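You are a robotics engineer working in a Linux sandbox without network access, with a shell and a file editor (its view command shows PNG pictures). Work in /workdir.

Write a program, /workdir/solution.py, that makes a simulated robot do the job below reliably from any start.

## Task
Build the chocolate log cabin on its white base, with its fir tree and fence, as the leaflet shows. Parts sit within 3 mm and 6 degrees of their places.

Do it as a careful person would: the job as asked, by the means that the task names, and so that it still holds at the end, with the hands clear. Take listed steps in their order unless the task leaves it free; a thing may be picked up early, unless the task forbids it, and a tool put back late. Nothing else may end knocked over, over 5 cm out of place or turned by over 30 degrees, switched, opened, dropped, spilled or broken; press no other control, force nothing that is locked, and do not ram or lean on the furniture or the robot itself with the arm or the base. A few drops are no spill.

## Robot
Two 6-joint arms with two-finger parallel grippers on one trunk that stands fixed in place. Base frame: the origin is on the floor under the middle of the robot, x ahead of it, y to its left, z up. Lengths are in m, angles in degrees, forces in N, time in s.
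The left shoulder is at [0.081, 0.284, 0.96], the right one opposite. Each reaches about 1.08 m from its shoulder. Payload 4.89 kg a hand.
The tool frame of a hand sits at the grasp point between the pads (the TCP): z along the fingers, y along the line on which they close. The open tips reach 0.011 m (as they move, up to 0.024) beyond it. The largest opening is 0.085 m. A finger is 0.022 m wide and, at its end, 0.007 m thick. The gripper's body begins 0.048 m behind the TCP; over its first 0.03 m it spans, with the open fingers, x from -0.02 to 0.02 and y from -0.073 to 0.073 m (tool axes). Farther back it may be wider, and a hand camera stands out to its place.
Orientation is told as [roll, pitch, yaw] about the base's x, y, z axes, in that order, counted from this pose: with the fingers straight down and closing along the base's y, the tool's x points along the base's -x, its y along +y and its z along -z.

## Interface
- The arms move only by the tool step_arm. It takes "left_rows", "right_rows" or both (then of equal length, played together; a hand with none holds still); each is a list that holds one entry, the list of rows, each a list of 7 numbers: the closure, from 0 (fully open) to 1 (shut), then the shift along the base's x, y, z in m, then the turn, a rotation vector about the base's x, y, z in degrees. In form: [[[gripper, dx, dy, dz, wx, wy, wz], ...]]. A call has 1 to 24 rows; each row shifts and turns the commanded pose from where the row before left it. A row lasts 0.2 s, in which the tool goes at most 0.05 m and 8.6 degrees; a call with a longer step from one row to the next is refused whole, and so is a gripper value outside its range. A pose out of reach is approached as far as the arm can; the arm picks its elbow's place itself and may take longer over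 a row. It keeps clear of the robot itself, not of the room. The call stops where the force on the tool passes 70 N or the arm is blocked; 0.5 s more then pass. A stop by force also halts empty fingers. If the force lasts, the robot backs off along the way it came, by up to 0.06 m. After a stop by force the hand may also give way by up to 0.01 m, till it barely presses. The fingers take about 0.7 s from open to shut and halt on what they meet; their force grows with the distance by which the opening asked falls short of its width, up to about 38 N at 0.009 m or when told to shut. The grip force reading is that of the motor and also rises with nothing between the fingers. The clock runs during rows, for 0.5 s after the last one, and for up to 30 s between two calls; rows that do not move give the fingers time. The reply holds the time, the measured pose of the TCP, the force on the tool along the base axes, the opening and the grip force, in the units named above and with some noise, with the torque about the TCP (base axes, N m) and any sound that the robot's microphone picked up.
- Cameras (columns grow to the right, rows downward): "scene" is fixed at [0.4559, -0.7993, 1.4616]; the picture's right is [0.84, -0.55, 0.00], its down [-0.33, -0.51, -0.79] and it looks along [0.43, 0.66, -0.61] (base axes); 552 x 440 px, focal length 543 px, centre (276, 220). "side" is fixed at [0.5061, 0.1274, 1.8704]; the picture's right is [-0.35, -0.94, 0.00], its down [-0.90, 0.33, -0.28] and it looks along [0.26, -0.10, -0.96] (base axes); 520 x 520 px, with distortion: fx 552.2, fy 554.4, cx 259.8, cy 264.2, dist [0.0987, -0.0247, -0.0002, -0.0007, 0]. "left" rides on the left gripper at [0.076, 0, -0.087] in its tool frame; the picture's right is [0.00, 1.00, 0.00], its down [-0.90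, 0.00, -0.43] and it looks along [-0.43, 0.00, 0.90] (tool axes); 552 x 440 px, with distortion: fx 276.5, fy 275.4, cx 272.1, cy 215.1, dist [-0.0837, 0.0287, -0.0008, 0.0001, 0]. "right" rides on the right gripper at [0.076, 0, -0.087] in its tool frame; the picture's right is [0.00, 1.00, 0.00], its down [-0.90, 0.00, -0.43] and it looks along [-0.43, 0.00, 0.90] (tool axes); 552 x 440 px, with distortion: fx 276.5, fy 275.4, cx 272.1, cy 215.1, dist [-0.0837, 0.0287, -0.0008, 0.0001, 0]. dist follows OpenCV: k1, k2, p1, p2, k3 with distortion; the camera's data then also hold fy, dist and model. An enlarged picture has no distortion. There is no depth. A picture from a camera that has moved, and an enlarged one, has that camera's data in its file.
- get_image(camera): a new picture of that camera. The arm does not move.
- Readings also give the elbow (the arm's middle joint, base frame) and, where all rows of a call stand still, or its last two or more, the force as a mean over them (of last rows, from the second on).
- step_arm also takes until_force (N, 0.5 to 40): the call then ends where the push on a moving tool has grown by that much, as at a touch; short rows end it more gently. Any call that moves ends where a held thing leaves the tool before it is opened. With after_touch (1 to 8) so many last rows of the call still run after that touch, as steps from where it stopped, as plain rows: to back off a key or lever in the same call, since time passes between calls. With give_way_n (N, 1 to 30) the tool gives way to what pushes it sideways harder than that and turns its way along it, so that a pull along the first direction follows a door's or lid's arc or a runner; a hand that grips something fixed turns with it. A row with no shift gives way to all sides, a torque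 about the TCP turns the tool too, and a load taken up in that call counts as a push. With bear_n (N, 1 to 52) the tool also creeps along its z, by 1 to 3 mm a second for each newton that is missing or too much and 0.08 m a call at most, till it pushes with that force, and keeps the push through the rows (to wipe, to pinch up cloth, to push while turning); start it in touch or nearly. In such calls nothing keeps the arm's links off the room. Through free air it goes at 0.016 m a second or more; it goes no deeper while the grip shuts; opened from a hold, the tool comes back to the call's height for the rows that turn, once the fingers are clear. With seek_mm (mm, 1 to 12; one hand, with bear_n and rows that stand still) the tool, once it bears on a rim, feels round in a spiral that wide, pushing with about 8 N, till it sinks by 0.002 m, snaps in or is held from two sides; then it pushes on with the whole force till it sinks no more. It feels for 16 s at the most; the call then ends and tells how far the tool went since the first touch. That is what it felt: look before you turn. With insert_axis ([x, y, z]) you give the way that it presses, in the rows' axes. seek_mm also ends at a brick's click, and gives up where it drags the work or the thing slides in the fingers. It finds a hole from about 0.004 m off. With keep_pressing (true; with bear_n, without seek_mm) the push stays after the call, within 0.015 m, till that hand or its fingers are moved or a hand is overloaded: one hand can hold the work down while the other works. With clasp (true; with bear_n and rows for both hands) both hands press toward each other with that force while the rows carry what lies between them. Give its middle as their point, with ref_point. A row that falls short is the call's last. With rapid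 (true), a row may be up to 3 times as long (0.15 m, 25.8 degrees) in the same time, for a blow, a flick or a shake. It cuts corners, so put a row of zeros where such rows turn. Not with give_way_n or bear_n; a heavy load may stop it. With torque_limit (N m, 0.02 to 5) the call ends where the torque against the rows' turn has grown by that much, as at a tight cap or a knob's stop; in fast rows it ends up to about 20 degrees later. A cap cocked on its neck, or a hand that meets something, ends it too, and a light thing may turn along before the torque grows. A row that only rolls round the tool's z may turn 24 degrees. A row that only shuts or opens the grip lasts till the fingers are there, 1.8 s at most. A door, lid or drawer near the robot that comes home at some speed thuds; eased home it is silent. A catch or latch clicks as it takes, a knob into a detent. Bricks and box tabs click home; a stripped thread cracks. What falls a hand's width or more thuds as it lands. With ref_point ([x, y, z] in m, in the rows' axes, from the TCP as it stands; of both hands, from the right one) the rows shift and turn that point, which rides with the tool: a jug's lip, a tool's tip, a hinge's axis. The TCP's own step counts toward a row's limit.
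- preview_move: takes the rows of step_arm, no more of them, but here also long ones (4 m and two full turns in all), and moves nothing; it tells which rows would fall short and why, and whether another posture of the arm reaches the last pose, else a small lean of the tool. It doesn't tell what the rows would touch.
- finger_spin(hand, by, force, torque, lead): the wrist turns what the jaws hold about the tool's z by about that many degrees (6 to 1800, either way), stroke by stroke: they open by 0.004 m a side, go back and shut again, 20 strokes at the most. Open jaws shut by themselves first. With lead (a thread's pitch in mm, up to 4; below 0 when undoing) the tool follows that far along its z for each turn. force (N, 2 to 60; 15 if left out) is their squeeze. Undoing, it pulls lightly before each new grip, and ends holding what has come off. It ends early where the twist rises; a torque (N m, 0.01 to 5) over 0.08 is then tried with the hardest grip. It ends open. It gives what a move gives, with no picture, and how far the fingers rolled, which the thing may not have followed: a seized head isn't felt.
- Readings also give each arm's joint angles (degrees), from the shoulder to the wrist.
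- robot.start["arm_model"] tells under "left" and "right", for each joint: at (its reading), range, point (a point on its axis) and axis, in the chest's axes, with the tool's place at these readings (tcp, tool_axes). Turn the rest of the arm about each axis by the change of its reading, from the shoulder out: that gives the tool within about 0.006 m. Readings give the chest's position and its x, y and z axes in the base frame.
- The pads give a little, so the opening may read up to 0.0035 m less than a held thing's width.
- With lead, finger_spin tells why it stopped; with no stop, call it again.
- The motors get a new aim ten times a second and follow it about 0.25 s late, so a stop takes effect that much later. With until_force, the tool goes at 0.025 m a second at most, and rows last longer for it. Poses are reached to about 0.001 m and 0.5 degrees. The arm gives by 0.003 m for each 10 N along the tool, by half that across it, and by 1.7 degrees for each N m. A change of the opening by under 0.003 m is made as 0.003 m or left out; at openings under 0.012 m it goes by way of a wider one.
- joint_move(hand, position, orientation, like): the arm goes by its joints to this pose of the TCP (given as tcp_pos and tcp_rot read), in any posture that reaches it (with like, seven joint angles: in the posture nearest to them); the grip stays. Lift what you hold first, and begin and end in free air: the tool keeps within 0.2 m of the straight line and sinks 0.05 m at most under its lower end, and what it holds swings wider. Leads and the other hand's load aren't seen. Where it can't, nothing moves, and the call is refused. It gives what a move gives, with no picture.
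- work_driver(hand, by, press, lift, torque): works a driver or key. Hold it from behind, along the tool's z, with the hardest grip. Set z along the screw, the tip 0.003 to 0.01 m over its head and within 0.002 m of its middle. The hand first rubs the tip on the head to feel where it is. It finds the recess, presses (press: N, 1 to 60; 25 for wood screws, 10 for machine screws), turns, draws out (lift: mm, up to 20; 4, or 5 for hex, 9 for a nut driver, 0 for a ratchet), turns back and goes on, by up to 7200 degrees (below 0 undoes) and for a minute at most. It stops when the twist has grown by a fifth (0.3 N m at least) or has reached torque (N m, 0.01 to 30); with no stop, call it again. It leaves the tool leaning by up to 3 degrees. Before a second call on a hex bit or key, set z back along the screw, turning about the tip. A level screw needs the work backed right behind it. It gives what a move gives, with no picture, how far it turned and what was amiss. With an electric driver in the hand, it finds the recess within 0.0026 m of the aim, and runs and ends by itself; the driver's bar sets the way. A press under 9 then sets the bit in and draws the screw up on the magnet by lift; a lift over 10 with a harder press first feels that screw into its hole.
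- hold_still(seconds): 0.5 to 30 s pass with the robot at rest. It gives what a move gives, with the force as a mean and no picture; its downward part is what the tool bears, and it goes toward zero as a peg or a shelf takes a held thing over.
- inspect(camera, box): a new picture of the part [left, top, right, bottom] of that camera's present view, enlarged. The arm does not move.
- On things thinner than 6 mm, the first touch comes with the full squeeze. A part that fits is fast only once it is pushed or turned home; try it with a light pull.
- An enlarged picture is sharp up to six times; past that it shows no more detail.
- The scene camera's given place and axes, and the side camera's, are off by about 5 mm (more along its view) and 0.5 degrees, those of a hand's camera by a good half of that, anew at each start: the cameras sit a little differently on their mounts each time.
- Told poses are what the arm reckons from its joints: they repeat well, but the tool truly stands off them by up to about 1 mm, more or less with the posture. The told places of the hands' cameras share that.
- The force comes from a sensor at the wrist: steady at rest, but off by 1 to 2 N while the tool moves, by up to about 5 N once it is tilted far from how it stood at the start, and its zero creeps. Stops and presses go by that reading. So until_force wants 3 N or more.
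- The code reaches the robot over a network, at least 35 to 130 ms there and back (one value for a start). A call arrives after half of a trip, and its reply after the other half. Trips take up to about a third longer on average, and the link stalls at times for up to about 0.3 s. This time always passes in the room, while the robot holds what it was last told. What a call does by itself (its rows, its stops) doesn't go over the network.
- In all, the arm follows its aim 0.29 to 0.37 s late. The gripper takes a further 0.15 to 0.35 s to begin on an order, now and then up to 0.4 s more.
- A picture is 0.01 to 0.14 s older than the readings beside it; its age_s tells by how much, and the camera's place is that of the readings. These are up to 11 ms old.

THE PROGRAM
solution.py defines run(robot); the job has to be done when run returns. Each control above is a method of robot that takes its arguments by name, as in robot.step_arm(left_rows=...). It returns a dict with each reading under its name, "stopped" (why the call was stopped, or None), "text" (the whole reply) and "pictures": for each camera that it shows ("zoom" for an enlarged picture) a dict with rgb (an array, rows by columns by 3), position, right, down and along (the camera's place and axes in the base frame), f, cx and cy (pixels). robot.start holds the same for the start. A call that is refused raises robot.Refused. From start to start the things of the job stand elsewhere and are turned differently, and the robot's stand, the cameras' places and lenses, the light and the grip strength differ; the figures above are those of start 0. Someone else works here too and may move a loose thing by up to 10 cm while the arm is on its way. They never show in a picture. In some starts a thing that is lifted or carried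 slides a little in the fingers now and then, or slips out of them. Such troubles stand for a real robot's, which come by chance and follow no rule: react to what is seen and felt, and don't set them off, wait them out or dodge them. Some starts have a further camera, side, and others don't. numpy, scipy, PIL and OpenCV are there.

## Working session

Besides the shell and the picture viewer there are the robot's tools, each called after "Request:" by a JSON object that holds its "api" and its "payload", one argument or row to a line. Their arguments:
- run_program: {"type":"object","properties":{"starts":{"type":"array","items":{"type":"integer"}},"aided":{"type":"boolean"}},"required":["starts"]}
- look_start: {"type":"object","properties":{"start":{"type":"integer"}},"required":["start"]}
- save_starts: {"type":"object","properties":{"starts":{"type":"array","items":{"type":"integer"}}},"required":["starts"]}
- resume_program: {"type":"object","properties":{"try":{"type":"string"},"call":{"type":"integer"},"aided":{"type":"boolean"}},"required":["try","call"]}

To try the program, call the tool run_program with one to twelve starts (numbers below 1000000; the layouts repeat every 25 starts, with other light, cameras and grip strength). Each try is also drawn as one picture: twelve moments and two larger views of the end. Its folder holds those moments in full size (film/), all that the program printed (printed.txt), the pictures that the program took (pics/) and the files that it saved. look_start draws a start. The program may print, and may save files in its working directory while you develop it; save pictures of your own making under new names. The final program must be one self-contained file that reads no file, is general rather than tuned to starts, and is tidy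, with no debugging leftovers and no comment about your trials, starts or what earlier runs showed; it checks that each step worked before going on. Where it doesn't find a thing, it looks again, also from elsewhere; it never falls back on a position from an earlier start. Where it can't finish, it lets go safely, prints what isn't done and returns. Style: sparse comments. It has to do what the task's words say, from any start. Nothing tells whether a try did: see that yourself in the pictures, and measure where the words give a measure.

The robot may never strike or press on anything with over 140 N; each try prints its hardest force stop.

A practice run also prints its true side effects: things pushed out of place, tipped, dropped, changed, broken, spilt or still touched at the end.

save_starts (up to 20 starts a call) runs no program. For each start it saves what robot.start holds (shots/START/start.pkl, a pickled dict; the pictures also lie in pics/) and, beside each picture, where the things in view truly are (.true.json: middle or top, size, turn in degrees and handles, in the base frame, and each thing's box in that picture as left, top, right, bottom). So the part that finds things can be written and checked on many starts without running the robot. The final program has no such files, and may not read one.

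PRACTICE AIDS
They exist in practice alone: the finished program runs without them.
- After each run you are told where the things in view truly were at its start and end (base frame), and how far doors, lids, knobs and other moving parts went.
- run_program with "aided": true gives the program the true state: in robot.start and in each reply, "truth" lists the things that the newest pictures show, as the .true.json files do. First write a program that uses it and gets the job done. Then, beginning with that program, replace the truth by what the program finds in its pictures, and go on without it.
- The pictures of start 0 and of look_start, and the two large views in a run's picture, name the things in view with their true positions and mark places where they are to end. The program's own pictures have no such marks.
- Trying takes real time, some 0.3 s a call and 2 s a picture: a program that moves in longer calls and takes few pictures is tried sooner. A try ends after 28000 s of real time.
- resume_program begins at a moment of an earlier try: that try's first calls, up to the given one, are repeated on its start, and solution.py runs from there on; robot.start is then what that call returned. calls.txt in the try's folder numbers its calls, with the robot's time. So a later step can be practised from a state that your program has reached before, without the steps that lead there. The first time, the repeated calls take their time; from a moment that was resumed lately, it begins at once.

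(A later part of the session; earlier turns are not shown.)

```bash
cd /workdir && cat src/c_vision.py src/d_arm.py
```

```text
# ---------------------------------------------------------------- pictures

class View:
    """A picture without distortion and the pose of the camera that took it."""

    def __init__(self, picture, mount=np.eye(4), blockers=()):
        self.rgb = np.asarray(picture["rgb"], np.uint8)
        self.smooth = cv2.GaussianBlur(self.rgb.astype(np.float32), (0, 0), 0.8)
        self.told = camera_pose(picture)
        self.pose = self.told @ mount
        self.focal = np.array([picture["f"], picture.get("fy", picture["f"])])
        self.centre = np.array([picture["cx"], picture["cy"]]) - 0.5
        self.size = np.array(self.rgb.shape[1::-1])
        self.blockers = list(blockers)

    @property
    def eye(self):
        return self.pose[:3, 3]

    def project(self, points):
        q = apply(inv(self.pose), points)
        return q[..., :2] / np.maximum(q[..., 2:], 1e-3) * self.focal + self.centre

    def on_level(self, pixels, z):
        xy = (np.asarray(pixels, float) - self.centre) / self.focal
        rays = np.concatenate([xy, np.ones_like(xy[..., :1])], -1) @ self.pose[:3, :3].T
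        return self.eye + rays * (z - self.eye[2]) / np.minimum(rays[..., 2:], -1e-3)

    def shows(self, points, others=(), margin=3):
        pixels = self.project(points)
        seen = ((pixels > margin) & (pixels < self.size - 1 - margin)).all(1)
        for grow, things in ((0.8 * MM, self.blockers), (-0.3 * MM, others)):
            for shape, T in things:
                if seen.any():
                    back = inv(T)
                    seen[seen] = ~shape.hides(apply(back, self.eye), apply(back, points[seen]), grow)
        return seen

    def colours(self, pixels):
        flat = pixels.reshape(len(pixels), -1, 2).astype(np.float32)
        found = cv2.remap(self.smooth, flat[..., 0], flat[..., 1], cv2.INTER_LINEAR,
                          borderMode=cv2.BORDER_REPLICATE)
        return found.reshape(*pixels.shape[:-1], 3)

    def silhouette(self, shape, T):
        mask = np.zeros(self.rgb.shape[:2], np.uint8)
        for solid in shape.solids:
            pixels = np.clip(self.project(apply(T, solid)), -4000, 4000)
            cv2.fillConvexPoly(mask, cv2.convexHull((pixels * 8).round().astype(np.int32)), 1, shift=3)
        return mask

    def scale(self, point):
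        return self.focal[0] / max(apply(inv(self.pose), point)[2], 0.05)

    def free(self, others=()):
        """The pixels that neither the hand nor one of the other things covers."""
        covered = np.zeros(self.rgb.shape[:2], np.uint8)
        for shape, T in [*self.blockers, *others]:
            covered |= self.silhouette(shape, T)
        return cv2.dilate(covered, np.ones((7, 7))) == 0

    def gloom(self):
        """Below 0 for the table's own colour, up to 1 in deep shadow, mostly more for chocolate of any colour."""
        small = cv2.medianBlur(cv2.resize(self.rgb, None, fx=0.25, fy=0.25, interpolation=cv2.INTER_AREA), 5)
        n = int(0.14 * self.scale(self.on_level(self.size / 2, TABLE + 0.05)) / 4) | 1
        ground = cv2.morphologyEx(small, cv2.MORPH_CLOSE, np.ones((n, n)))
        ratio = (self.smooth + 1) / (cv2.resize(ground, tuple(self.size)) + np.float32(1))
        least, most = ratio.min(2), ratio.max(2)
        return (0.62 - least + 0.5 * (1 - least / most)) / 0.25

    def darkness(self):
        return np.clip(self.gloom, 0, 1)


def camera_pose(picture):
    axes = np.column_stack([picture[k] for k in ("right", "down", "along")])
    return frame(Rotation.from_matrix(axes).as_matrix(), picture["position"])


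class Edges:
    """The steps of colour found in a view across the visible edges of a shape."""

    def __init__(self, view, shape, T, reach, others=()):
        self.view = view
        seen = ~shape.hides(apply(inv(T), view.eye), shape.points)
        seen[seen] = view.shows(apply(T, shape.points[seen]), others)
        points, along = shape.points[seen], shape.along[seen]
        pixels = view.project(apply(T, points))
        scale = view.focal[0] / apply(inv(view.pose) @ T, points)[:, 2]
        tangent = view.project(apply(T, points + MM * along)) - pixels
        keep = np.linalg.norm(tangent, axis=1) > 0.2 * MM * scale
        self.points, self.pixels, self.scale = points[keep], pixels[keep], scale[keep]
        self.count = len(self.points)
        if not self.count:
            return
        tangent = unit(tangent[keep])
        self.normal = tangent[:, ::-1] * [1, -1]
        n = int(np.clip(reach * np.median(self.scale), 3, 70)) + 2
        offsets = np.arange(-n, n + 1)
        line = self.pixels[:, None] + offsets[:, None] * self.normal[:, None]
        profile = np.mean([view.colours(line + k * tangent[:, None]) for k in (-1.5, 0, 1.5)], axis=0)
        slope = np.linalg.norm(profile[:, 2:] - profile[:, :-2], axis=2)
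        before, peak, after = slope[:, :-2], slope[:, 1:-1], slope[:, 2:]
        wide = cv2.blur(slope, (9, 1))[:, 1:-1]
        strength = np.where((peak > before) & (peak >= after), np.maximum(peak - 0.7 * wide - 1.0, 0), 0)
        place = offsets[2:-2] + 0.5 * (after - before) / np.maximum(2 * peak - before - after, 1e-3)
        best = np.argsort(-strength, axis=1)[:, :5]
        self.place = np.take_along_axis(place, best, 1)
        strength = np.take_along_axis(strength, best, 1)
        self.strength = strength / (strength + 8)

    def match(self, T, blur):
        """Per sample: the way to its edge in pixels, the trust in that, and the tolerance used."""
        moved = ((self.view.project(apply(T, self.points)) - self.pixels) * self.normal).sum(1)
        miss = self.place - moved[:, None]
        sigma = np.maximum(blur * self.scale, 0.7)
        like = self.strength * np.exp(-0.5 * np.minimum((miss / sigma[:, None]) ** 2, 60))
        share = like ** 2 / ((like ** 2).sum(1, keepdims=True) + 1e-12)
        return (share * miss).sum(1), like.max(1), sigma

    def jacobian(self, T):
        to_camera = inv(self.view.pose) @ T
        q = apply(to_camera, self.points)
        n = self.normal * self.view.focal / q[:, 2:]
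        g = np.column_stack([n, -(n * q[:, :2]).sum(1) / q[:, 2]]) @ to_camera[:3, :3]
        return np.hstack([g, np.cross(self.points, g)])


class Fit:
    """The pose near a guess at which the edges of a shape lie on those of the views.

    `slack` holds the expected errors of the guess (3 in mm, 3 in degrees), in level axes or those of `about`.
    """

    def __init__(self, views, shape, guess, slack, reach=4 * MM, others=(), start=None, about=None):
        seen_from = inv(shift(*guess[:3, 3]) if about is None else about) @ guess
        R, p = seen_from[:3, :3], seen_from[:3, 3]
        root = np.block([[R, np.cross(p, R.T).T], [0 * R, R]]) / (np.array(slack) * UNITS)[:, None]
        prior = root.T @ root
        self.pose = guess if start is None else start
        self.score, self.count, self.info = 0.0, 0, prior
        while True:
            found = [e for e in (Edges(v, shape, self.pose, reach, others) for v in views) if e.count]
            if not found:
                return
            for blur in reach * np.array([0.5, 0.5, 0.35, 0.25, 0.18]):
                info, pull = prior.copy(), -prior @ twist(inv(guess) @ self.pose)
                for edges in found:
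                    miss, trust, sigma = edges.match(self.pose, blur)
                    J = edges.jacobian(self.pose)
                    weighted = J.T * (0.3 * trust / sigma ** 2)
                    info += weighted @ J
                    pull += weighted @ miss
                self.pose = self.pose @ motion(np.linalg.solve(info, pull))
            if reach < 0.7 * MM:
                break
            reach /= 2
        trust = np.concatenate([e.match(self.pose, 0.25 * MM)[1] for e in found])
        self.score, self.count, self.info = trust.mean(), len(trust), info


def best_fit(views, shape, guesses, *limits, **options):
    return max((Fit(views, shape, T, *limits, **options) for T in guesses), key=lambda fit: fit.score * fit.count ** 0.3)


def scattered(T, step):
    return [T @ at(x, y) for x in (0, -step, step) for y in (0, -step, step)]


class Darkness:
    """A grid over the table that tells how dark each spot looks in the views."""

    def __init__(self, views, area, table, known=(), cell=3 * MM):
        self.low, self.cell = np.r_[area[0], table], cell
        self.size = tuple(np.ceil(np.subtract(area[1], area[0]) / cell).astype(int))
        self.sources = [(v, np.dstack([v.darkness, np.ones_like(v.darkness)]) * v.free(known)[..., None]) for v in views]
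        self.layer = functools.cache(self.layer)

    def tally(self, k):
        """For each spot of a layer, the sum of its darkness over the views and the number of views that show it."""
        total = np.zeros((*self.size, 2), np.float32)
        for view, source in self.sources:
            P = (inv(view.pose) @ shift(*self.low + [0, 0, k * self.cell]))[:3]
            K = np.vstack([np.column_stack([np.diag(view.focal), view.centre]), UP])
            H = K @ np.column_stack([P[:, 1] * self.cell, P[:, 0] * self.cell, P[:, 3]])
            total += cv2.warpPerspective(source, H, total.shape[1::-1], flags=cv2.WARP_INVERSE_MAP | 1)
        return total[..., 0], total[..., 1]

    def layer(self, k):
        dark, shown = self.tally(k)
        return dark / np.maximum(shown, 0.5)

    def blobs(self, z):
        """Numbers the dark patches at a height, each with its surroundings; 0 is bare."""
        dark = ndimage.binary_opening(self.layer(round((z - self.low[2]) / self.cell)) > 0.55, np.ones((2, 2)))
        away, nearest = ndimage.distance_transform_edt(~dark, return_indices=True)
        return np.where(away * self.cell < 0.012, ndimage.label(dark)[0][tuple(nearest)], 0)

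    def mean(self, points, cells):
        """The mean darkness of the points, shifted over the table to each of the cells."""
        levels = np.round((points[:, 2] - self.low[2]) / self.cell).astype(int)
        steps = np.round(points / self.cell).astype(int) @ [self.size[1], 1, 0]
        return np.mean([self.layer(k).take(cells + step, mode="clip") for k, step in zip(levels, steps)], axis=0)

    def matches(self, dark, light, regions, step, count=1, period=360):
        """For each region, the shifts and turns on the table that best put `dark` and `light` points on such spots."""
        cells = np.flatnonzero(regions)
        yaws = np.arange(0, period, step)
        turns = [turn("z", yaw) @ shift(*-dark[0, :2]) for yaw in yaws]
        inside = np.array([self.mean(apply(T, dark), cells) for T in turns])
        scores = inside - 0.6 * np.array([self.mean(apply(T, light), cells) for T in turns])
        for region in range(1, regions.max() + 1):
            here = np.flatnonzero(regions.flat[cells] == region)
            left = scores[:, here]
            for _ in range(count):
                n, k = np.unravel_index(left.argmax(), left.shape)
                if inside[n, here[k]] > 0.6 and left[n, k] > 0.3:
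                    yield shift(*self.low[:2] + np.multiply(divmod(cells[here[k]], self.size[1]), self.cell)) @ turns[n]
                left[abs(wrap(yaws - yaws[n], period)) < 35] = -1

    def evidence(self, solids, height=0.17):
        """For each spot above the table: 1 if it is dark for no known reason, below 0 if it is light or taken."""
        dark, shown = np.moveaxis([self.tally(k) for k in range(round(height / self.cell))], 0, -1)
        field = 0.4 + (2.6 * dark - 2 * shown) / len(self.sources)
        cells = np.argwhere(field > -0.5)
        for shape, T in solids:
            local = apply(inv(T), self.low + cells * self.cell)
            taken = ((local > shape.low) & (local < shape.high)).all(1)
            taken[taken] = shape.distance(local[taken]) < 0
            field[tuple(cells[taken].T)] = -2
        return field

    def tumbled(self, field, points, count):
        """Poses, turned any way, that best put the points on the evidence."""
        seeds, rng = np.argwhere(ndimage.uniform_filter(field, 2) > 0.62), np.random.default_rng(0)
        if len(seeds) < 10:
            return []

        def score(R, p):
            cells = R @ ((points - points.mean(0)) / self.cell).T + p[..., None]
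            return ndimage.map_coordinates(field, cells.transpose(1, 0, 2), order=1, cval=-2).mean(1)

        R, p = Rotation.random(12000, 0).as_matrix(), rng.choice(seeds, 12000).astype(float)
        scores = score(R, p)
        for keep, step in (600, 1), (250, 0.5), (count, 0.2):
            R, p, scores = (column[np.argsort(-scores)[:keep]] for column in (R, p, scores))
            for _ in range(40):
                Q = Rotation.from_rotvec(rng.normal(0, 0.15 * step, p.shape)).as_matrix() @ R
                q = p + rng.normal(0, step, p.shape)
                tried = score(Q, q)
                better = tried > scores
                R[better], p[better], scores[better] = Q[better], q[better], tried[better]
        return [frame(R[n], self.low + p[n] * self.cell) @ shift(*-points.mean(0))
                for n in np.argsort(-scores) if scores[n] > max(0.3, scores.max() - 0.15)]


def surroundings(corners):
    """Points on the ground just around something."""
    ways = np.array([turn("z", yaw)[:3, 0] for yaw in range(10, 360, 20)])
    points = corners[(ways @ corners.T).argmax(1)] + 7 * MM * ways
    points[:, 2] = corners[:, 2].min()
    return np.vstack([share * points + (1 - share) * np.roll(points, 1, axis=0) for share in (0.25, 0.75)])


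def contrast(view, shape, T, others=()):
    """How dark the view is inside the shape's outline, and how much of that darkness goes on outside it."""
    inside, scale = view.silhouette(shape, T), view.scale(T[:3, 3])
    inner = np.r_[view.gloom[(inside > 0) & view.free()], 0]
    away, around = cv2.distanceTransform(1 - inside, cv2.DIST_L2, 3) / scale / MM, view.free(others)
    alike = np.clip(2.5 * view.gloom / max(np.median(inner), 1.5) - 0.7, 0, 1) * around
    worst = cv2.blur(alike * (abs(away - 8) < 2), (round(16 * MM * scale),) * 2).max()
    return np.clip(inner, 0, 1).mean(), np.r_[alike[(abs(away - 4) < 2) & around], 0].mean() + worst


# ---------------------------------------------------------------- the arms

FULL_OPENING = 85.4
STRETCH, SIDESTEP, WRIST, TOOL, LINK_RADIUS = 0.816, 0.134, 0.1, 0.242, 0.06
ELBOW_ROOM = 0.21
PARKED_ARM = Shape([box((-150, 60), (-90, 90), (-30, 400))], step=25)


def tip_reach(opening):
    """How far the finger tips reach beyond the TCP at an opening (mm)."""
    return np.sqrt(57 ** 2 - (opening / 2 - 5.7) ** 2) - 33


@functools.cache
def gripper_shape(opening):
    a, t = opening / 2, tip_reach(opening)
    knuckle = [(53, -62 - 0.25 * opening), (66 + 0.06 * opening, -67 - 0.25 * opening)]
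    finger = [
        box((-11, 11), (a, a + 7), (t - 38, t)),
        box((-8, 8), (a + 6, a + 13.5), (t - 42, t - 6)),
        bar([(a + 1, t - 38), (a + 13, t - 38), (a + 31, t - 44), (a + 34, t - 58), (a + 1, t - 58)], (-14, 14)),
        bar([(a + 34, t - 49), (a + 20, t - 56)] + knuckle, (-14, 14)),
        bar([(0.8 * a + 2, t - 54), (0.8 * a + 16, t - 54), (7, -84), (21, -84)], (-20, 20)),
    ]
    body = [
        bar(mirrored([(22, -49), (42, -80), (42, -100)]), (-20, 20)),
        bar(mirrored(knuckle + [(40, -100)]), (-14, 14)),
        [(43 * np.cos(k * 45 * DEG), 43 * np.sin(k * 45 * DEG), z) for k in range(8) for z in (-98, -190)],
        box((-57, -30), (-22, 22), (-120, -79)),
    ]
    camera = plate([(60, -92), (90, -77), (101, -101), (71, -115), (36, -127), (36, -115)], 44)
    solids = finger + [np.array(s) * [1, -1, 1] for s in finger] + body
    return Shape(solids + [camera], step=4), Shape(solids, step=50)


def pad_shape(opening):
    """The finger pads as their own camera sees them."""
    a, t = opening / 2, tip_reach(opening) - 0.3
    corner = [(5.5 + 5.5 * np.cos(k), t - 5.5 + 5.5 * np.sin(k)) for k in np.linspace(0, np.pi / 2, 9)]
    outline = mirrored([(11, t - 37)] + corner)
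    solids = [[(x, side * y, z) for x, z in outline for y in (a, a + 6.45)] for side in (-1, 1)]
    x, z = corner[3]
    return Shape(solids, [((x, side * a, z), (x, side * (a + 6.45), z)) for side in (-1, 1)], step=1)


class Kinematics:
    """A posture is: azimuth, reach and height of the forearm's end, wrist pitch, wrist swing, spin."""

    def __init__(self, shoulder, side):
        self.shoulder, self.side = np.array(shoulder), side
        self.home = shift(*self.shoulder + [0.46, 0, 0.09]) @ DOWN
        self.keep_out = Thing(PARKED_ARM, shift(*self.home[:3, 3] * [1, -1, 1]))
        self.leeway = abs(self.shoulder[1]) + ELBOW_ROOM

    def posture(self, T):
        (xx, xy, xz), (yx, yy, yz), (zx, zy, zz) = np.moveaxis(T[..., :3, :3], (-1, -2), (0, 1))
        x, y, z = np.moveaxis(T[..., :3, 3] - TOOL * T[..., :3, 2] - self.shoulder, -1, 0)
        azimuth = np.arctan2(y, x) - np.arcsin(self.side * SIDESTEP / np.maximum(np.hypot(x, y), SIDESTEP))
        c, s = np.cos(azimuth), np.sin(azimuth)
        pitch, swing = np.arctan2(c * zx + s * zy, -zz), np.arcsin(np.clip(c * zy - s * zx, -1, 1))
        level, steep = np.cos(pitch), np.sin(pitch)
        spin = np.arctan2(level * (c * yx + s * yy) + steep * yz, -level * (c * xx + s * xy) - steep * xz)
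        return np.array([azimuth, c * x + s * y - WRIST * level, z - WRIST * steep, pitch, swing, spin])

    def spare_reach(self, T):
        """How much further the arm could stretch at these poses; negative where it can't take them."""
        _, out, up, pitch, swing, spin = self.posture(T)
        fine = (out > 0.28) & (abs(pitch) < 95 * DEG) & (abs(swing) < 66 * DEG)
        spare = np.minimum(STRETCH - np.hypot(out, up), (172 - abs(spin) / DEG) * 2 * MM)
        return np.where(fine, spare, -1)

    def joints(self, q):
        """The TCP's pose, and points along the forearm and the wrist."""
        plane = shift(*self.shoulder) @ turn("z", q[0] / DEG)
        first = np.array([q[1], 0, q[2]])
        second = first + [0, self.side * SIDESTEP, 0]
        wrist = shift(*second) @ turn("y", -q[3] / DEG) @ shift(WRIST)
        tool = wrist @ turn("x", q[4] / DEG) @ DOWN @ turn("z", q[5] / DEG) @ shift(z=TOOL)
        links = [np.linspace(first / 2, first, 9), np.linspace(first, second, 4), np.linspace(second, wrist[:3, 3], 3)]
        return plane @ tool, apply(plane, np.vstack(links))

    def between(self, A, B):
        """Poses on the way by the joints from A to B, about a row apart."""
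        q, r = self.posture(A), self.posture(B)
        poses = [self.joints(p)[0] for p in np.linspace(q, r, 9)]
        rows = 8 * np.max([np.divide(gap(*pair), (0.043, 7.6)) for pair in itertools.pairwise(poses)])
        return [self.joints(p)[0] for p in np.linspace(q, r, int(rows) + 2)[1:]]

    def drawn_in(self, T):
        """The pose, drawn toward the shoulder as far as the reach demands."""
        inward = unit((self.shoulder - T[:3, 3]) * [1, 1, 0])
        for _ in range(60):
            if np.hypot(*self.posture(T)[1:3]) < STRETCH - 2 * MM:
                break
            T = shift(*inward * 2 * MM) @ T
        return T

    def column(self, T, height):
        """Poses from T up to a height above it, as straight as the reach allows."""
        steps = np.linspace(0, height, int(np.ceil(height / 0.03)) + 1)[1:]
        return [T] + [self.drawn_in(raised(T, step)) for step in steps]


def row(A, B):
    return np.r_[B[:3, 3] - A[:3, 3], twist(B @ inv(A))[3:] / DEG]


class Arm(Kinematics):
    def __init__(self, robot, name):
        start = robot.start
        shoulder = np.add(start["chest position"], start["arm_model"][name]["point"][0])
        super().__init__(shoulder, 1 if name == "right" else -1)
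        self.robot, self.name = robot, name
        self.read(start)
        self.aim, self.closure = self.pose, 0.0
        self.leeway = max(self.leeway, abs(self.joints(self.posture(self.pose))[1][:, 1]).max() + LINK_RADIUS + 0.02)
        self.mount, self.mount_readings = np.eye(4), []
        self.lens = start["pictures"][name]
        self.note_mount(self.lens)
        self.load, self.load_width = None, 0.0

    def read(self, reply):
        R = Rotation.from_euler("xyz", reply[self.name + "_tcp_rot"], degrees=True).as_matrix()
        self.pose = frame(R, reply[self.name + "_tcp_pos"]) @ DOWN
        self.opening = reply[self.name + "_gripper_width"] / MM
        self.force = np.array(reply[self.name + "_ft_force"])
        self.grip_force = reply[self.name + "_grasp_force"]

    def note_mount(self, picture):
        self.mount_readings.append(twist(inv(self.pose) @ camera_pose(picture)))
        self.told_mount = motion(np.mean(self.mount_readings, axis=0))

    @property
    def camera(self):
        return self.told_mount @ self.mount

    @property
    def hand(self):
        return Thing(gripper_shape(round(self.opening))[1], self.pose)

    @property
    def held(self):
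        return Thing(self.load.kind, self.pose @ self.load.pose)

    @property
    def sag(self):
        """How far the load could slide down and still hang in the fingers."""
        if not self.load:
            return 0.0
        points = apply(self.load.pose, self.load.kind.outline)
        top = points[abs(points[:, 0]) < 0.012, 2].min(initial=1)
        return float(np.clip((tip_reach(self.load_width) - 10) * MM - top, 0, 0.03))

    def facing(self, T, distance):
        """The pose, fingers down in the axes of T, in which the camera sees T's origin clear of the fingers."""
        return T @ DOWN @ shift(*-apply(self.camera, distance * unit(np.array([0, -0.22, 1]))))

    def step(self, rows, **options):
        rows = [[self.closure, *map(float, numbers)] for numbers in rows]
        reply = self.robot.step_arm(**{self.name + "_rows": [rows]}, **options)
        self.read(reply)
        return reply["stopped"]

    def open_to(self, opening):
        self.closure = float(np.clip(1 - opening / FULL_OPENING, 0, 1))
        for _ in range(3):
            before = self.opening
            self.step(np.zeros((2, 6)))
            if abs(self.opening - opening) < 1.5 or abs(self.opening - before) < 0.3:
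                break

    def pinches(self, width):
        """Whether something of about this width keeps the fingers apart."""
        if abs(self.opening - width) > 3 or self.grip_force < 4:
            self.step(np.zeros((3, 6)))
        return abs(self.opening - width) < 3

    def follow(self, poses, pace=0.045, **options):
        """Moves through the poses by at most `pace` a row; False if that ended early."""
        path = [self.aim]
        for T in poses:
            origin, v = path[-1], twist(inv(path[-1]) @ T)
            n = int(max(np.linalg.norm(v[:3]) / pace, np.linalg.norm(v[3:]) / min(8 * DEG, 6 * pace))) + 1
            path += [origin @ motion(v * k / n) for k in range(1, n + 1)]
        for first in range(0, len(path) - 1, 24):
            part = path[first:first + 25]
            stopped = self.step([row(A, B) for A, B in itertools.pairwise(part)], **options)
            far, angle = gap(part[-1], self.pose)
            if stopped or far > 4 * MM or angle > 2.5:
                self.aim = self.pose
                return False
            self.aim = part[-1]
            if not options:
                self.aim = self.aim @ motion(0.25 * twist(inv(self.aim) @ self.pose))
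        return True

    def settle(self, T, within=0.3 * MM):
        """Goes to a pose and corrects for the friction in the joints."""
        if np.dot(gap(T, self.aim), (1 / MM, 1)) > 2:
            self.follow([T], pace=0.005, until_force=6)
        for _ in range(3):
            far, angle = gap(T, self.pose)
            if max(far, angle * MM) < within or far > 4 * MM or angle > 3:
                break
            self.step([0.8 * row(self.pose, T)])
        self.aim = self.pose
        return gap(T, self.pose)[0] < 1.5 * MM

    def picture(self, points, bare=False):
        """An enlarged view of the points from where the hand is; unless `bare`, the load counts as in the way."""
        q = apply(inv(self.pose @ self.camera), points)
        pixels = q[:, :2] / np.maximum(q[:, 2:], 0.02) * self.lens["f"] + [self.lens["cx"], self.lens["cy"]]
        size = np.array(self.lens["rgb"].shape[1::-1])
        low, high = np.clip(pixels.min(0), 0, size), np.clip(pixels.max(0), 0, size)
        half = size / 2 * np.clip(((high - low) / size).max(), 0.2, 1)
        middle = np.clip((low + high) / 2, half, size - half)
        window = [int(round(v)) for v in (*(middle - half), *(middle + half))]
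        picture = self.robot.inspect(camera=self.name, box=window)["pictures"]["zoom"]
        self.note_mount(picture)
        self.pose = camera_pose(picture) @ inv(self.told_mount)
        return View(picture, self.mount, [self.hand, self.held] if self.load and not bare else [self.hand])

    def calibrate(self, base_views, base, finger_views):
        """Finds how the camera truly sits on the hand. Returns the base's pose, or None if the views disagree."""
        def sighting(view, fit, doubt):
            spread = np.linalg.inv(fit.info) + np.diag((doubt * UNITS) ** 2)
            return inv(view.pose) @ fit.pose, np.linalg.cholesky(np.linalg.inv(spread)).T

        fits = [(v, best_fit([v], BASE, scattered(base, 8), (8, 8, 8, 1, 1, 3), 8 * MM)) for v in base_views]
        trace("base scores", np.array([f.score for _, f in fits]))
        sightings = [(v.told, None, *sighting(v, fit, np.repeat([0.3, 0.05], 3))) for v, fit in fits if fit.score > 0.4]
        count = len(sightings)
        if count < 4:
            return None
        for view, tool, opening in finger_views:
            fit = Fit([view], pad_shape(opening), tool, (3, 3, 3, 0.4, 0.4, 0.4), 6 * MM)
            trace("finger score", fit.score)
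            if fit.score > 0.35:
                sightings.append((view.told, tool, *sighting(view, fit, np.repeat([0.25, 0.4], 3))))

        def misses(x):
            mount, moved = motion(x[:6] * UNITS), base @ motion(x[6:] * UNITS)
            level = np.r_[x[:6] / np.repeat([3, 0.4], 3), moved[2, :2] / (0.03 * DEG), (moved[2, 3] - TABLE) / MM]
            return np.concatenate([weight @ twist(inv(moved if T is None else T) @ told @ mount @ seen)
                                   for told, T, seen, weight in sightings] + [level])

        result = least_squares(misses, np.zeros(12), loss="soft_l1", f_scale=2)
        trace("calibration", self.name, result.x, "\n", result.fun[:-9].reshape(-1, 6))
        if abs(result.fun[:6 * count]).max() > 7:
            return None
        self.mount = motion(result.x[:6] * UNITS)
        return base @ motion(result.x[6:] * UNITS)
```

```bash
cd /workdir && cat src/e_scene.py
```

```text
# ---------------------------------------------------------------- what is on the table

WORK_AREA = (0.52, -0.85), (1.25, 0.8)
TOLERANCE = 3 * MM, 6
LYING, SEATED, TUMBLED = (6, 6, 0.7, 0.3, 0.3, 6), (2, 2, 1.5, 2, 2, 2), (6, 6, 6, 10, 10, 10)


@dataclasses.dataclass(eq=False)
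class Thing:
    kind: Shape
    pose: np.ndarray
    doubtful: bool = False

    def __iter__(self):
        return iter((self.kind, self.pose))

    @property
    def middle(self):
        return apply(self.pose, self.kind.middle)

    @property
    def bottom(self):
        return apply(self.pose, self.kind.corners)[:, 2].min()

    def bounds(self, margin):
        return apply(self.pose, box(*zip(self.kind.low - margin, self.kind.high + margin)))

    def clearance(self, others, limit):
        """The distance to the nearest of the others, up to a limit; negative if one overlaps."""
        middle = self.middle
        for other in others:
            if limit > -4 * MM and np.linalg.norm(other.middle - middle) < self.kind.radius + other.kind.radius + limit:
                between = inv(other.pose) @ self.pose
                limit = other.kind.nearest(apply(between, self.kind.outline), limit)
                limit = self.kind.nearest(apply(inv(between), other.kind.outline), limit)
        return limit


def dots(x, y, z):
    return np.array(box(x, y, [z]), float) * MM


def dotted_rim(x, y, z):
    return np.vstack([dots(np.linspace(-x, x, 12), (-y, y), z), dots((-x, x), np.linspace(-y, y, 8), z)])


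def fixture_probes(shape):
    """Points of the base, the filled rack or the leaflet that look dark, and points that look light."""
    if shape is BASE:
        sills = dots((13, -77), (16, -28, -14, 2, 30, 46, 60), 32)
        return np.vstack([sills, dotted_rim(124, 84, 6)]), np.vstack([dotted_rim(106, 68, SLAB), dotted_rim(140, 100, 0)])
    if shape is RACK:
        return (np.vstack([apply(T, kind.dark_points[::3]) for kind, T in IN_RACK.items()]),
                np.vstack([surroundings(apply(T, kind.corners))[::2] for kind, T in IN_RACK.items()]))
    drawings = dots((35, 50, 123, 138), (-162, -180, -144, -81, 0, 81, 162), 2)
    paper = [dots((-40, -15, 10, 90), np.linspace(-200, 200, 10), 2), dots((45, 133), np.linspace(-283, 283, 8), 2)]
    return apply(turn("y", -60), drawings), apply(turn("y", -60), np.vstack(paper))


class Scene:
    def __init__(self):
        self.table = TABLE
        self.fixtures, self.loose, self.built = {}, [], {}
        self.ground = np.zeros((0, 2))

    @property
    def base(self):
        return self.fixtures[BASE]

    def place(self, step):
        return self.base.pose @ STEPS[step][1]

    def steps_left(self):
        return [step for step in range(len(STEPS)) if step not in self.built]

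    def things(self, *but):
        return [t for t in (*reversed(self.built.values()), *self.loose, *self.fixtures.values()) if t not in but]

    def dark_things(self, *but):
        return [Thing(TRIM, t.pose) if t.kind is BASE else t for t in self.things(*but) if t.kind is not RACK]

    def missing(self):
        kit = collections.Counter(kind for kind, _ in STEPS)
        return kit - collections.Counter(t.kind for t in self.things())

    def note_ground(self):
        """Whatever lies between things that stand on the table is table, too."""
        corners = np.vstack([self.ground] + [apply(T, kind.corners)[:, :2] for kind, T in self.things()])
        self.ground = corners[ConvexHull(corners).vertices]

    def elbow_room(self, arm):
        """How far out to its side an arm may swing: no further than it needs for the things seen there."""
        return (ELBOW_ROOM - arm.side * self.ground[:, 1]).max(initial=arm.leeway)

    def inland(self, points):
        borders = ConvexHull(self.ground).equations
        return -(points[:, :2] @ borders[:, :2].T + borders[:, 2]).max(1)

    def find_fixture(self, shape, views):
        darkness, (dark, light) = Darkness(views, WORK_AREA, self.table), fixture_probes(shape)
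        level = shift(z=self.table)
        anywhere = np.minimum(darkness.blobs(self.table + dark[0, 2]), 1)
        matches = darkness.matches(apply(level, dark), apply(level, light), anywhere, 3, 4)
        guesses = [guess for T in matches for guess in scattered(T @ level, 10)]
        if guesses:
            fit = best_fit(views, shape, guesses, LYING, 8 * MM)
            trace("fixture", fit.score, fit.count, twist(fit.pose) / UNITS, len(guesses))
            if fit.score > (0.15 if shape is LEAFLET else 0.25):
                self.put_fixture(shape, fit.pose)

    def put_fixture(self, shape, T):
        fixture = self.fixtures.setdefault(shape, Thing(shape, T))
        fixture.pose = shift(*T[:3, 3]) @ turn("z", heading(T[:, 0]))
        for step, part in self.built.items():
            part.pose = self.place(step)

    def refit_fixture(self, fixture, views, slack=(1.5, 1.5, 0.4, 0.05, 0.05, 0.5), reach=3 * MM):
        fit = Fit(views, *fixture, slack, reach, self.things(fixture))
        trace("  fixture", fit.score, fit.count, twist(inv(fixture.pose) @ fit.pose) / UNITS)
        found = fit.score > (0.4 if fixture.kind is BASE else 0.3)
        if found:
            self.put_fixture(fixture.kind, fit.pose)
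        return found

    def judge(self, views, kind, guess, slack=LYING, reach=6 * MM, but=None):
        """How well the views bear out a part near a guess (0 to 1), and the part as fitted."""
        others, middle = self.things(but), apply(guess, kind.middle)
        others = [t for t in others if np.linalg.norm(t.middle - middle) < t.kind.radius + 0.15]
        worth = [v.shows(apply(guess, kind.dark_points), others).mean() ** 3 * v.scale(middle) for v in views]
        views = [views[k] for k in np.argsort(worth)[::-1][:3] if worth[k] > 0.3 * max(worth)]

        def appraise(T):
            fit = Fit(views, kind, T, slack, reach, others)
            if fit.count < 25:
                return 0.0, Thing(kind, T)
            alone = [Fit([v], kind, fit.pose, (1.5, 1.5, 1, 0.3, 0.3, 0.5), 2.4 * MM, others) for v in views]
            darks = [np.subtract(*contrast(v, kind, f.pose, self.dark_things(but))) for v, f in zip(views, alone)]
            sharp, dark = np.average([[f.score for f in alone], darks], 1, [f.count + 1 for f in alone])
            return (sharp + dark) / 2, Thing(kind, fit.pose, kind is ROOF)

        merit, part = appraise(guess)
        further = [appraise(part.pose @ shift(x)) for x in (-reach, reach) if merit > 0.3]
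        return max([(merit, part), *further], key=lambda entry: entry[0])

    def sits(self, views, step, part):
        """Whether a part is at the place of a step; None where the views can't tell."""
        others, place = self.things(part), self.place(step)
        views = [view for view in views if view.shows(apply(place, part.kind.dark_points), others).mean() > 0.4]
        if not views:
            return None
        near, far = (Fit(views, part.kind, place, slack, reach, others)
                     for slack, reach in ((np.divide(SEATED, 4), 2 * MM), (SEATED, 5 * MM)))
        filled = np.mean([contrast(view, part.kind, near.pose)[0] for view in views])
        miss = max(np.divide(part.kind.miss(far.pose if far.score > near.score + 0.06 else near.pose, place), TOLERANCE))
        trace("  sits", step, np.array([near.score, far.score, filled, miss]), len(views), near.count, twist(inv(place) @ far.pose) / UNITS)
        if near.score < 0.21 or filled < 0.6 or miss > 1.1:
            return False
        return near.score > 0.25 and filled > 0.7 and miss < 0.9 or None

    def find_parts(self, views, area=WORK_AREA, fallen=()):
        """Adds those of the missing parts that the views show; the `fallen` kinds may lie any way."""
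        if RACK in self.fixtures:
            self.accept([self.judge(views, kind, self.fixtures[RACK].pose @ T)
                         for kind, T in IN_RACK.items() if self.missing()[kind]], 0.52)
        count = len(self.loose)
        while self.missing():
            found = [self.judge(views, *guess) for guess in self.guesses(views, area, fallen)]
            if not any(self.accept(found, least) for least in (0.62, 0.54, 0.4)):
                break
        for part in self.loose[count:]:
            part.doubtful |= part.kind in fallen
            if self.judge(views, *part, but=part)[0] < 0.5:
                trace("  dismissed", part.kind.name)
                self.loose.remove(part)

    def guesses(self, views, area, fallen):
        darkness = Darkness(views, area, self.table, self.dark_things())
        blobs = darkness.blobs(self.table + 7 * MM)
        for kind in self.missing():
            for rest in kind.rests if kind in fallen else kind.rests[:1]:
                rest = raised(rest, self.table)
                dark, around = apply(rest, kind.dark_points), surroundings(apply(rest, kind.corners))
                for T in darkness.matches(dark, around, blobs, 6, 2, kind.period(rest)):
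                    if Thing(kind, T @ rest).clearance(self.things(), MM) > -4 * MM:
                        yield kind, T @ rest, LYING
            if kind in fallen and area is not WORK_AREA:
                unlike = []
                for T in darkness.tumbled(darkness.evidence(self.things()), kind.dark_points, 120):
                    if len(unlike) < 16 and all(np.dot(kind.miss(T, other), (3 / MM, 1)) > 25 for other in unlike):
                        unlike.append(T)
                        yield kind, T, TUMBLED

    def accept(self, found, least):
        count = len(self.loose)
        for merit, thing in sorted(found, key=lambda entry: 0.02 * (lean(entry[1].pose) > 10) - entry[0]):
            if merit > least and self.missing()[thing.kind] and thing.clearance(self.dark_things(), MM) > -2.5 * MM:
                self.loose.append(thing)
                trace("found", thing.kind.name, merit, thing.middle / MM, heading(thing.pose[:, 0]), thing.pose[2, :3])
        return self.loose[count:]

    def revise(self, views, area, fallen):
        """Brings what the views show up to date."""
        def showing(thing):
            return [view for view in views if view.shows(apply(thing.pose, thing.kind.corners)).mean() > 0.85]

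        for fixture in self.fixtures.values():
            if fixture.kind is not LEAFLET and showing(fixture) and not self.refit_fixture(fixture, views, LYING, 6 * MM):
                self.find_fixture(fixture.kind, views)
        for part in list(filter(showing, self.loose)):
            merit, seen = self.judge(views, *part, but=part)
            if merit > 0.5:
                part.pose = seen.pose
            else:
                trace("  gone", part.kind.name, merit, part.middle / MM)
                self.loose.remove(part)
        for step in self.steps_left()[:1]:
            part = Thing(STEPS[step][0], self.place(step))
            if self.missing()[part.kind] and len(showing(part)) > 2 and self.sits(showing(part), step, part):
                self.built[step] = part
        if RACK not in self.fixtures:
            self.find_fixture(RACK, views)
        self.find_parts(views, area, fallen)
        for step, part in sorted(self.built.items(), reverse=True):
            if area is WORK_AREA or self.missing():
                break
            if not self.pinned(step) and len(showing(part)) > 2 and self.sits(showing(part), step, part) is False:
                fallen.add(self.built.pop(step).kind)
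                self.accept([self.judge(views, *part, TUMBLED)], 0.5)
                self.find_parts(views, area, fallen)
        self.note_ground()

    def pinned(self, step):
        """Whether a later part lies on the part of this step."""
        kind, T = self.built[step]
        later = [part for other, part in self.built.items() if other > step]
        return kind is not ROOF and Thing(kind, raised(T, 4 * MM)).clearance(later, MM) < -MM

    def room(self, arm, T, opening, limit, but=None, also=()):
        """The distance of the hand and its forearm from the table and the things on it, up to a limit."""
        hand, others = Thing(gripper_shape(round(opening))[0], T), [*also, *self.things(but), arm.keep_out]
        limit = hand.clearance(others, min(limit, apply(T, hand.kind.corners)[:, 2].min() - self.table + 3 * MM))
        if limit > 0:
            links = arm.joints(arm.posture(T))[1]
            limit = min(limit, links[:, 2].min() - self.table - LINK_RADIUS,
                        self.elbow_room(arm) + (arm.side * links[:, 1]).min() - LINK_RADIUS)
            for kind, pose in others:
                limit = kind.nearest(apply(inv(pose), links), limit + LINK_RADIUS) - LINK_RADIUS
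        return limit

    def route(self, arm, goal, margin, sag=0.0):
        """A way to the goal that passes just high enough over everything, even if the load slides down by `sag`."""
        def clear(T):
            loads = [Thing(arm.load.kind, raised(T @ arm.load.pose, -down)) for down in {0, sag} if arm.load]
            return (all(t.clearance(self.things(), min(margin, t.bottom - self.table)) > 0.9 * margin for t in loads)
                    and self.room(arm, T, arm.opening, margin) > 0.9 * margin)

        for level in min(arm.aim[2, 3], goal[2, 3]) + np.arange(0, 0.26, 0.02):
            up, down = (arm.column(T, max(level - T[2, 3], 0)) for T in (arm.aim, goal))
            across = arm.between(up[-1], down[-1])
            if all(map(clear, up[-1:] + across)):
                return up[1:] + up[1:][-1:] + across + down[1:][-1:] + down[-2::-1]
        return None

    def viewpoints(self, arm, point, distance, count):
        """Up to `count` unlike poses in which the hand's camera looks down on a point."""
        toward = shift(*point) @ turn("z", heading(point - arm.shoulder))
        poses = [arm.facing(toward @ turn("y", -tilt) @ turn("x", aside) @ turn("z", yaw), distance)
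                 for tilt in (0, 15, 30, 45) for aside in (0, -20, 20) for yaw in (0, -40, 40, -80, 80, -120, 120)]
        poses = [T for T in poses if arm.spare_reach(T) > 0.01 and T[2, 3] > self.table + 0.11
                 and self.room(arm, T, FULL_OPENING, 0.03) > 0.025]
        chosen = poses[:1]
        while len(chosen) < min(count, len(poses)):
            chosen.append(max(poses, key=lambda T: min(np.dot(gap(T, C), (400, 1)) for C in chosen)))
        return sorted(chosen, key=lambda T: arm.posture(T)[5] * -np.sign(arm.posture(arm.aim)[5]))
```

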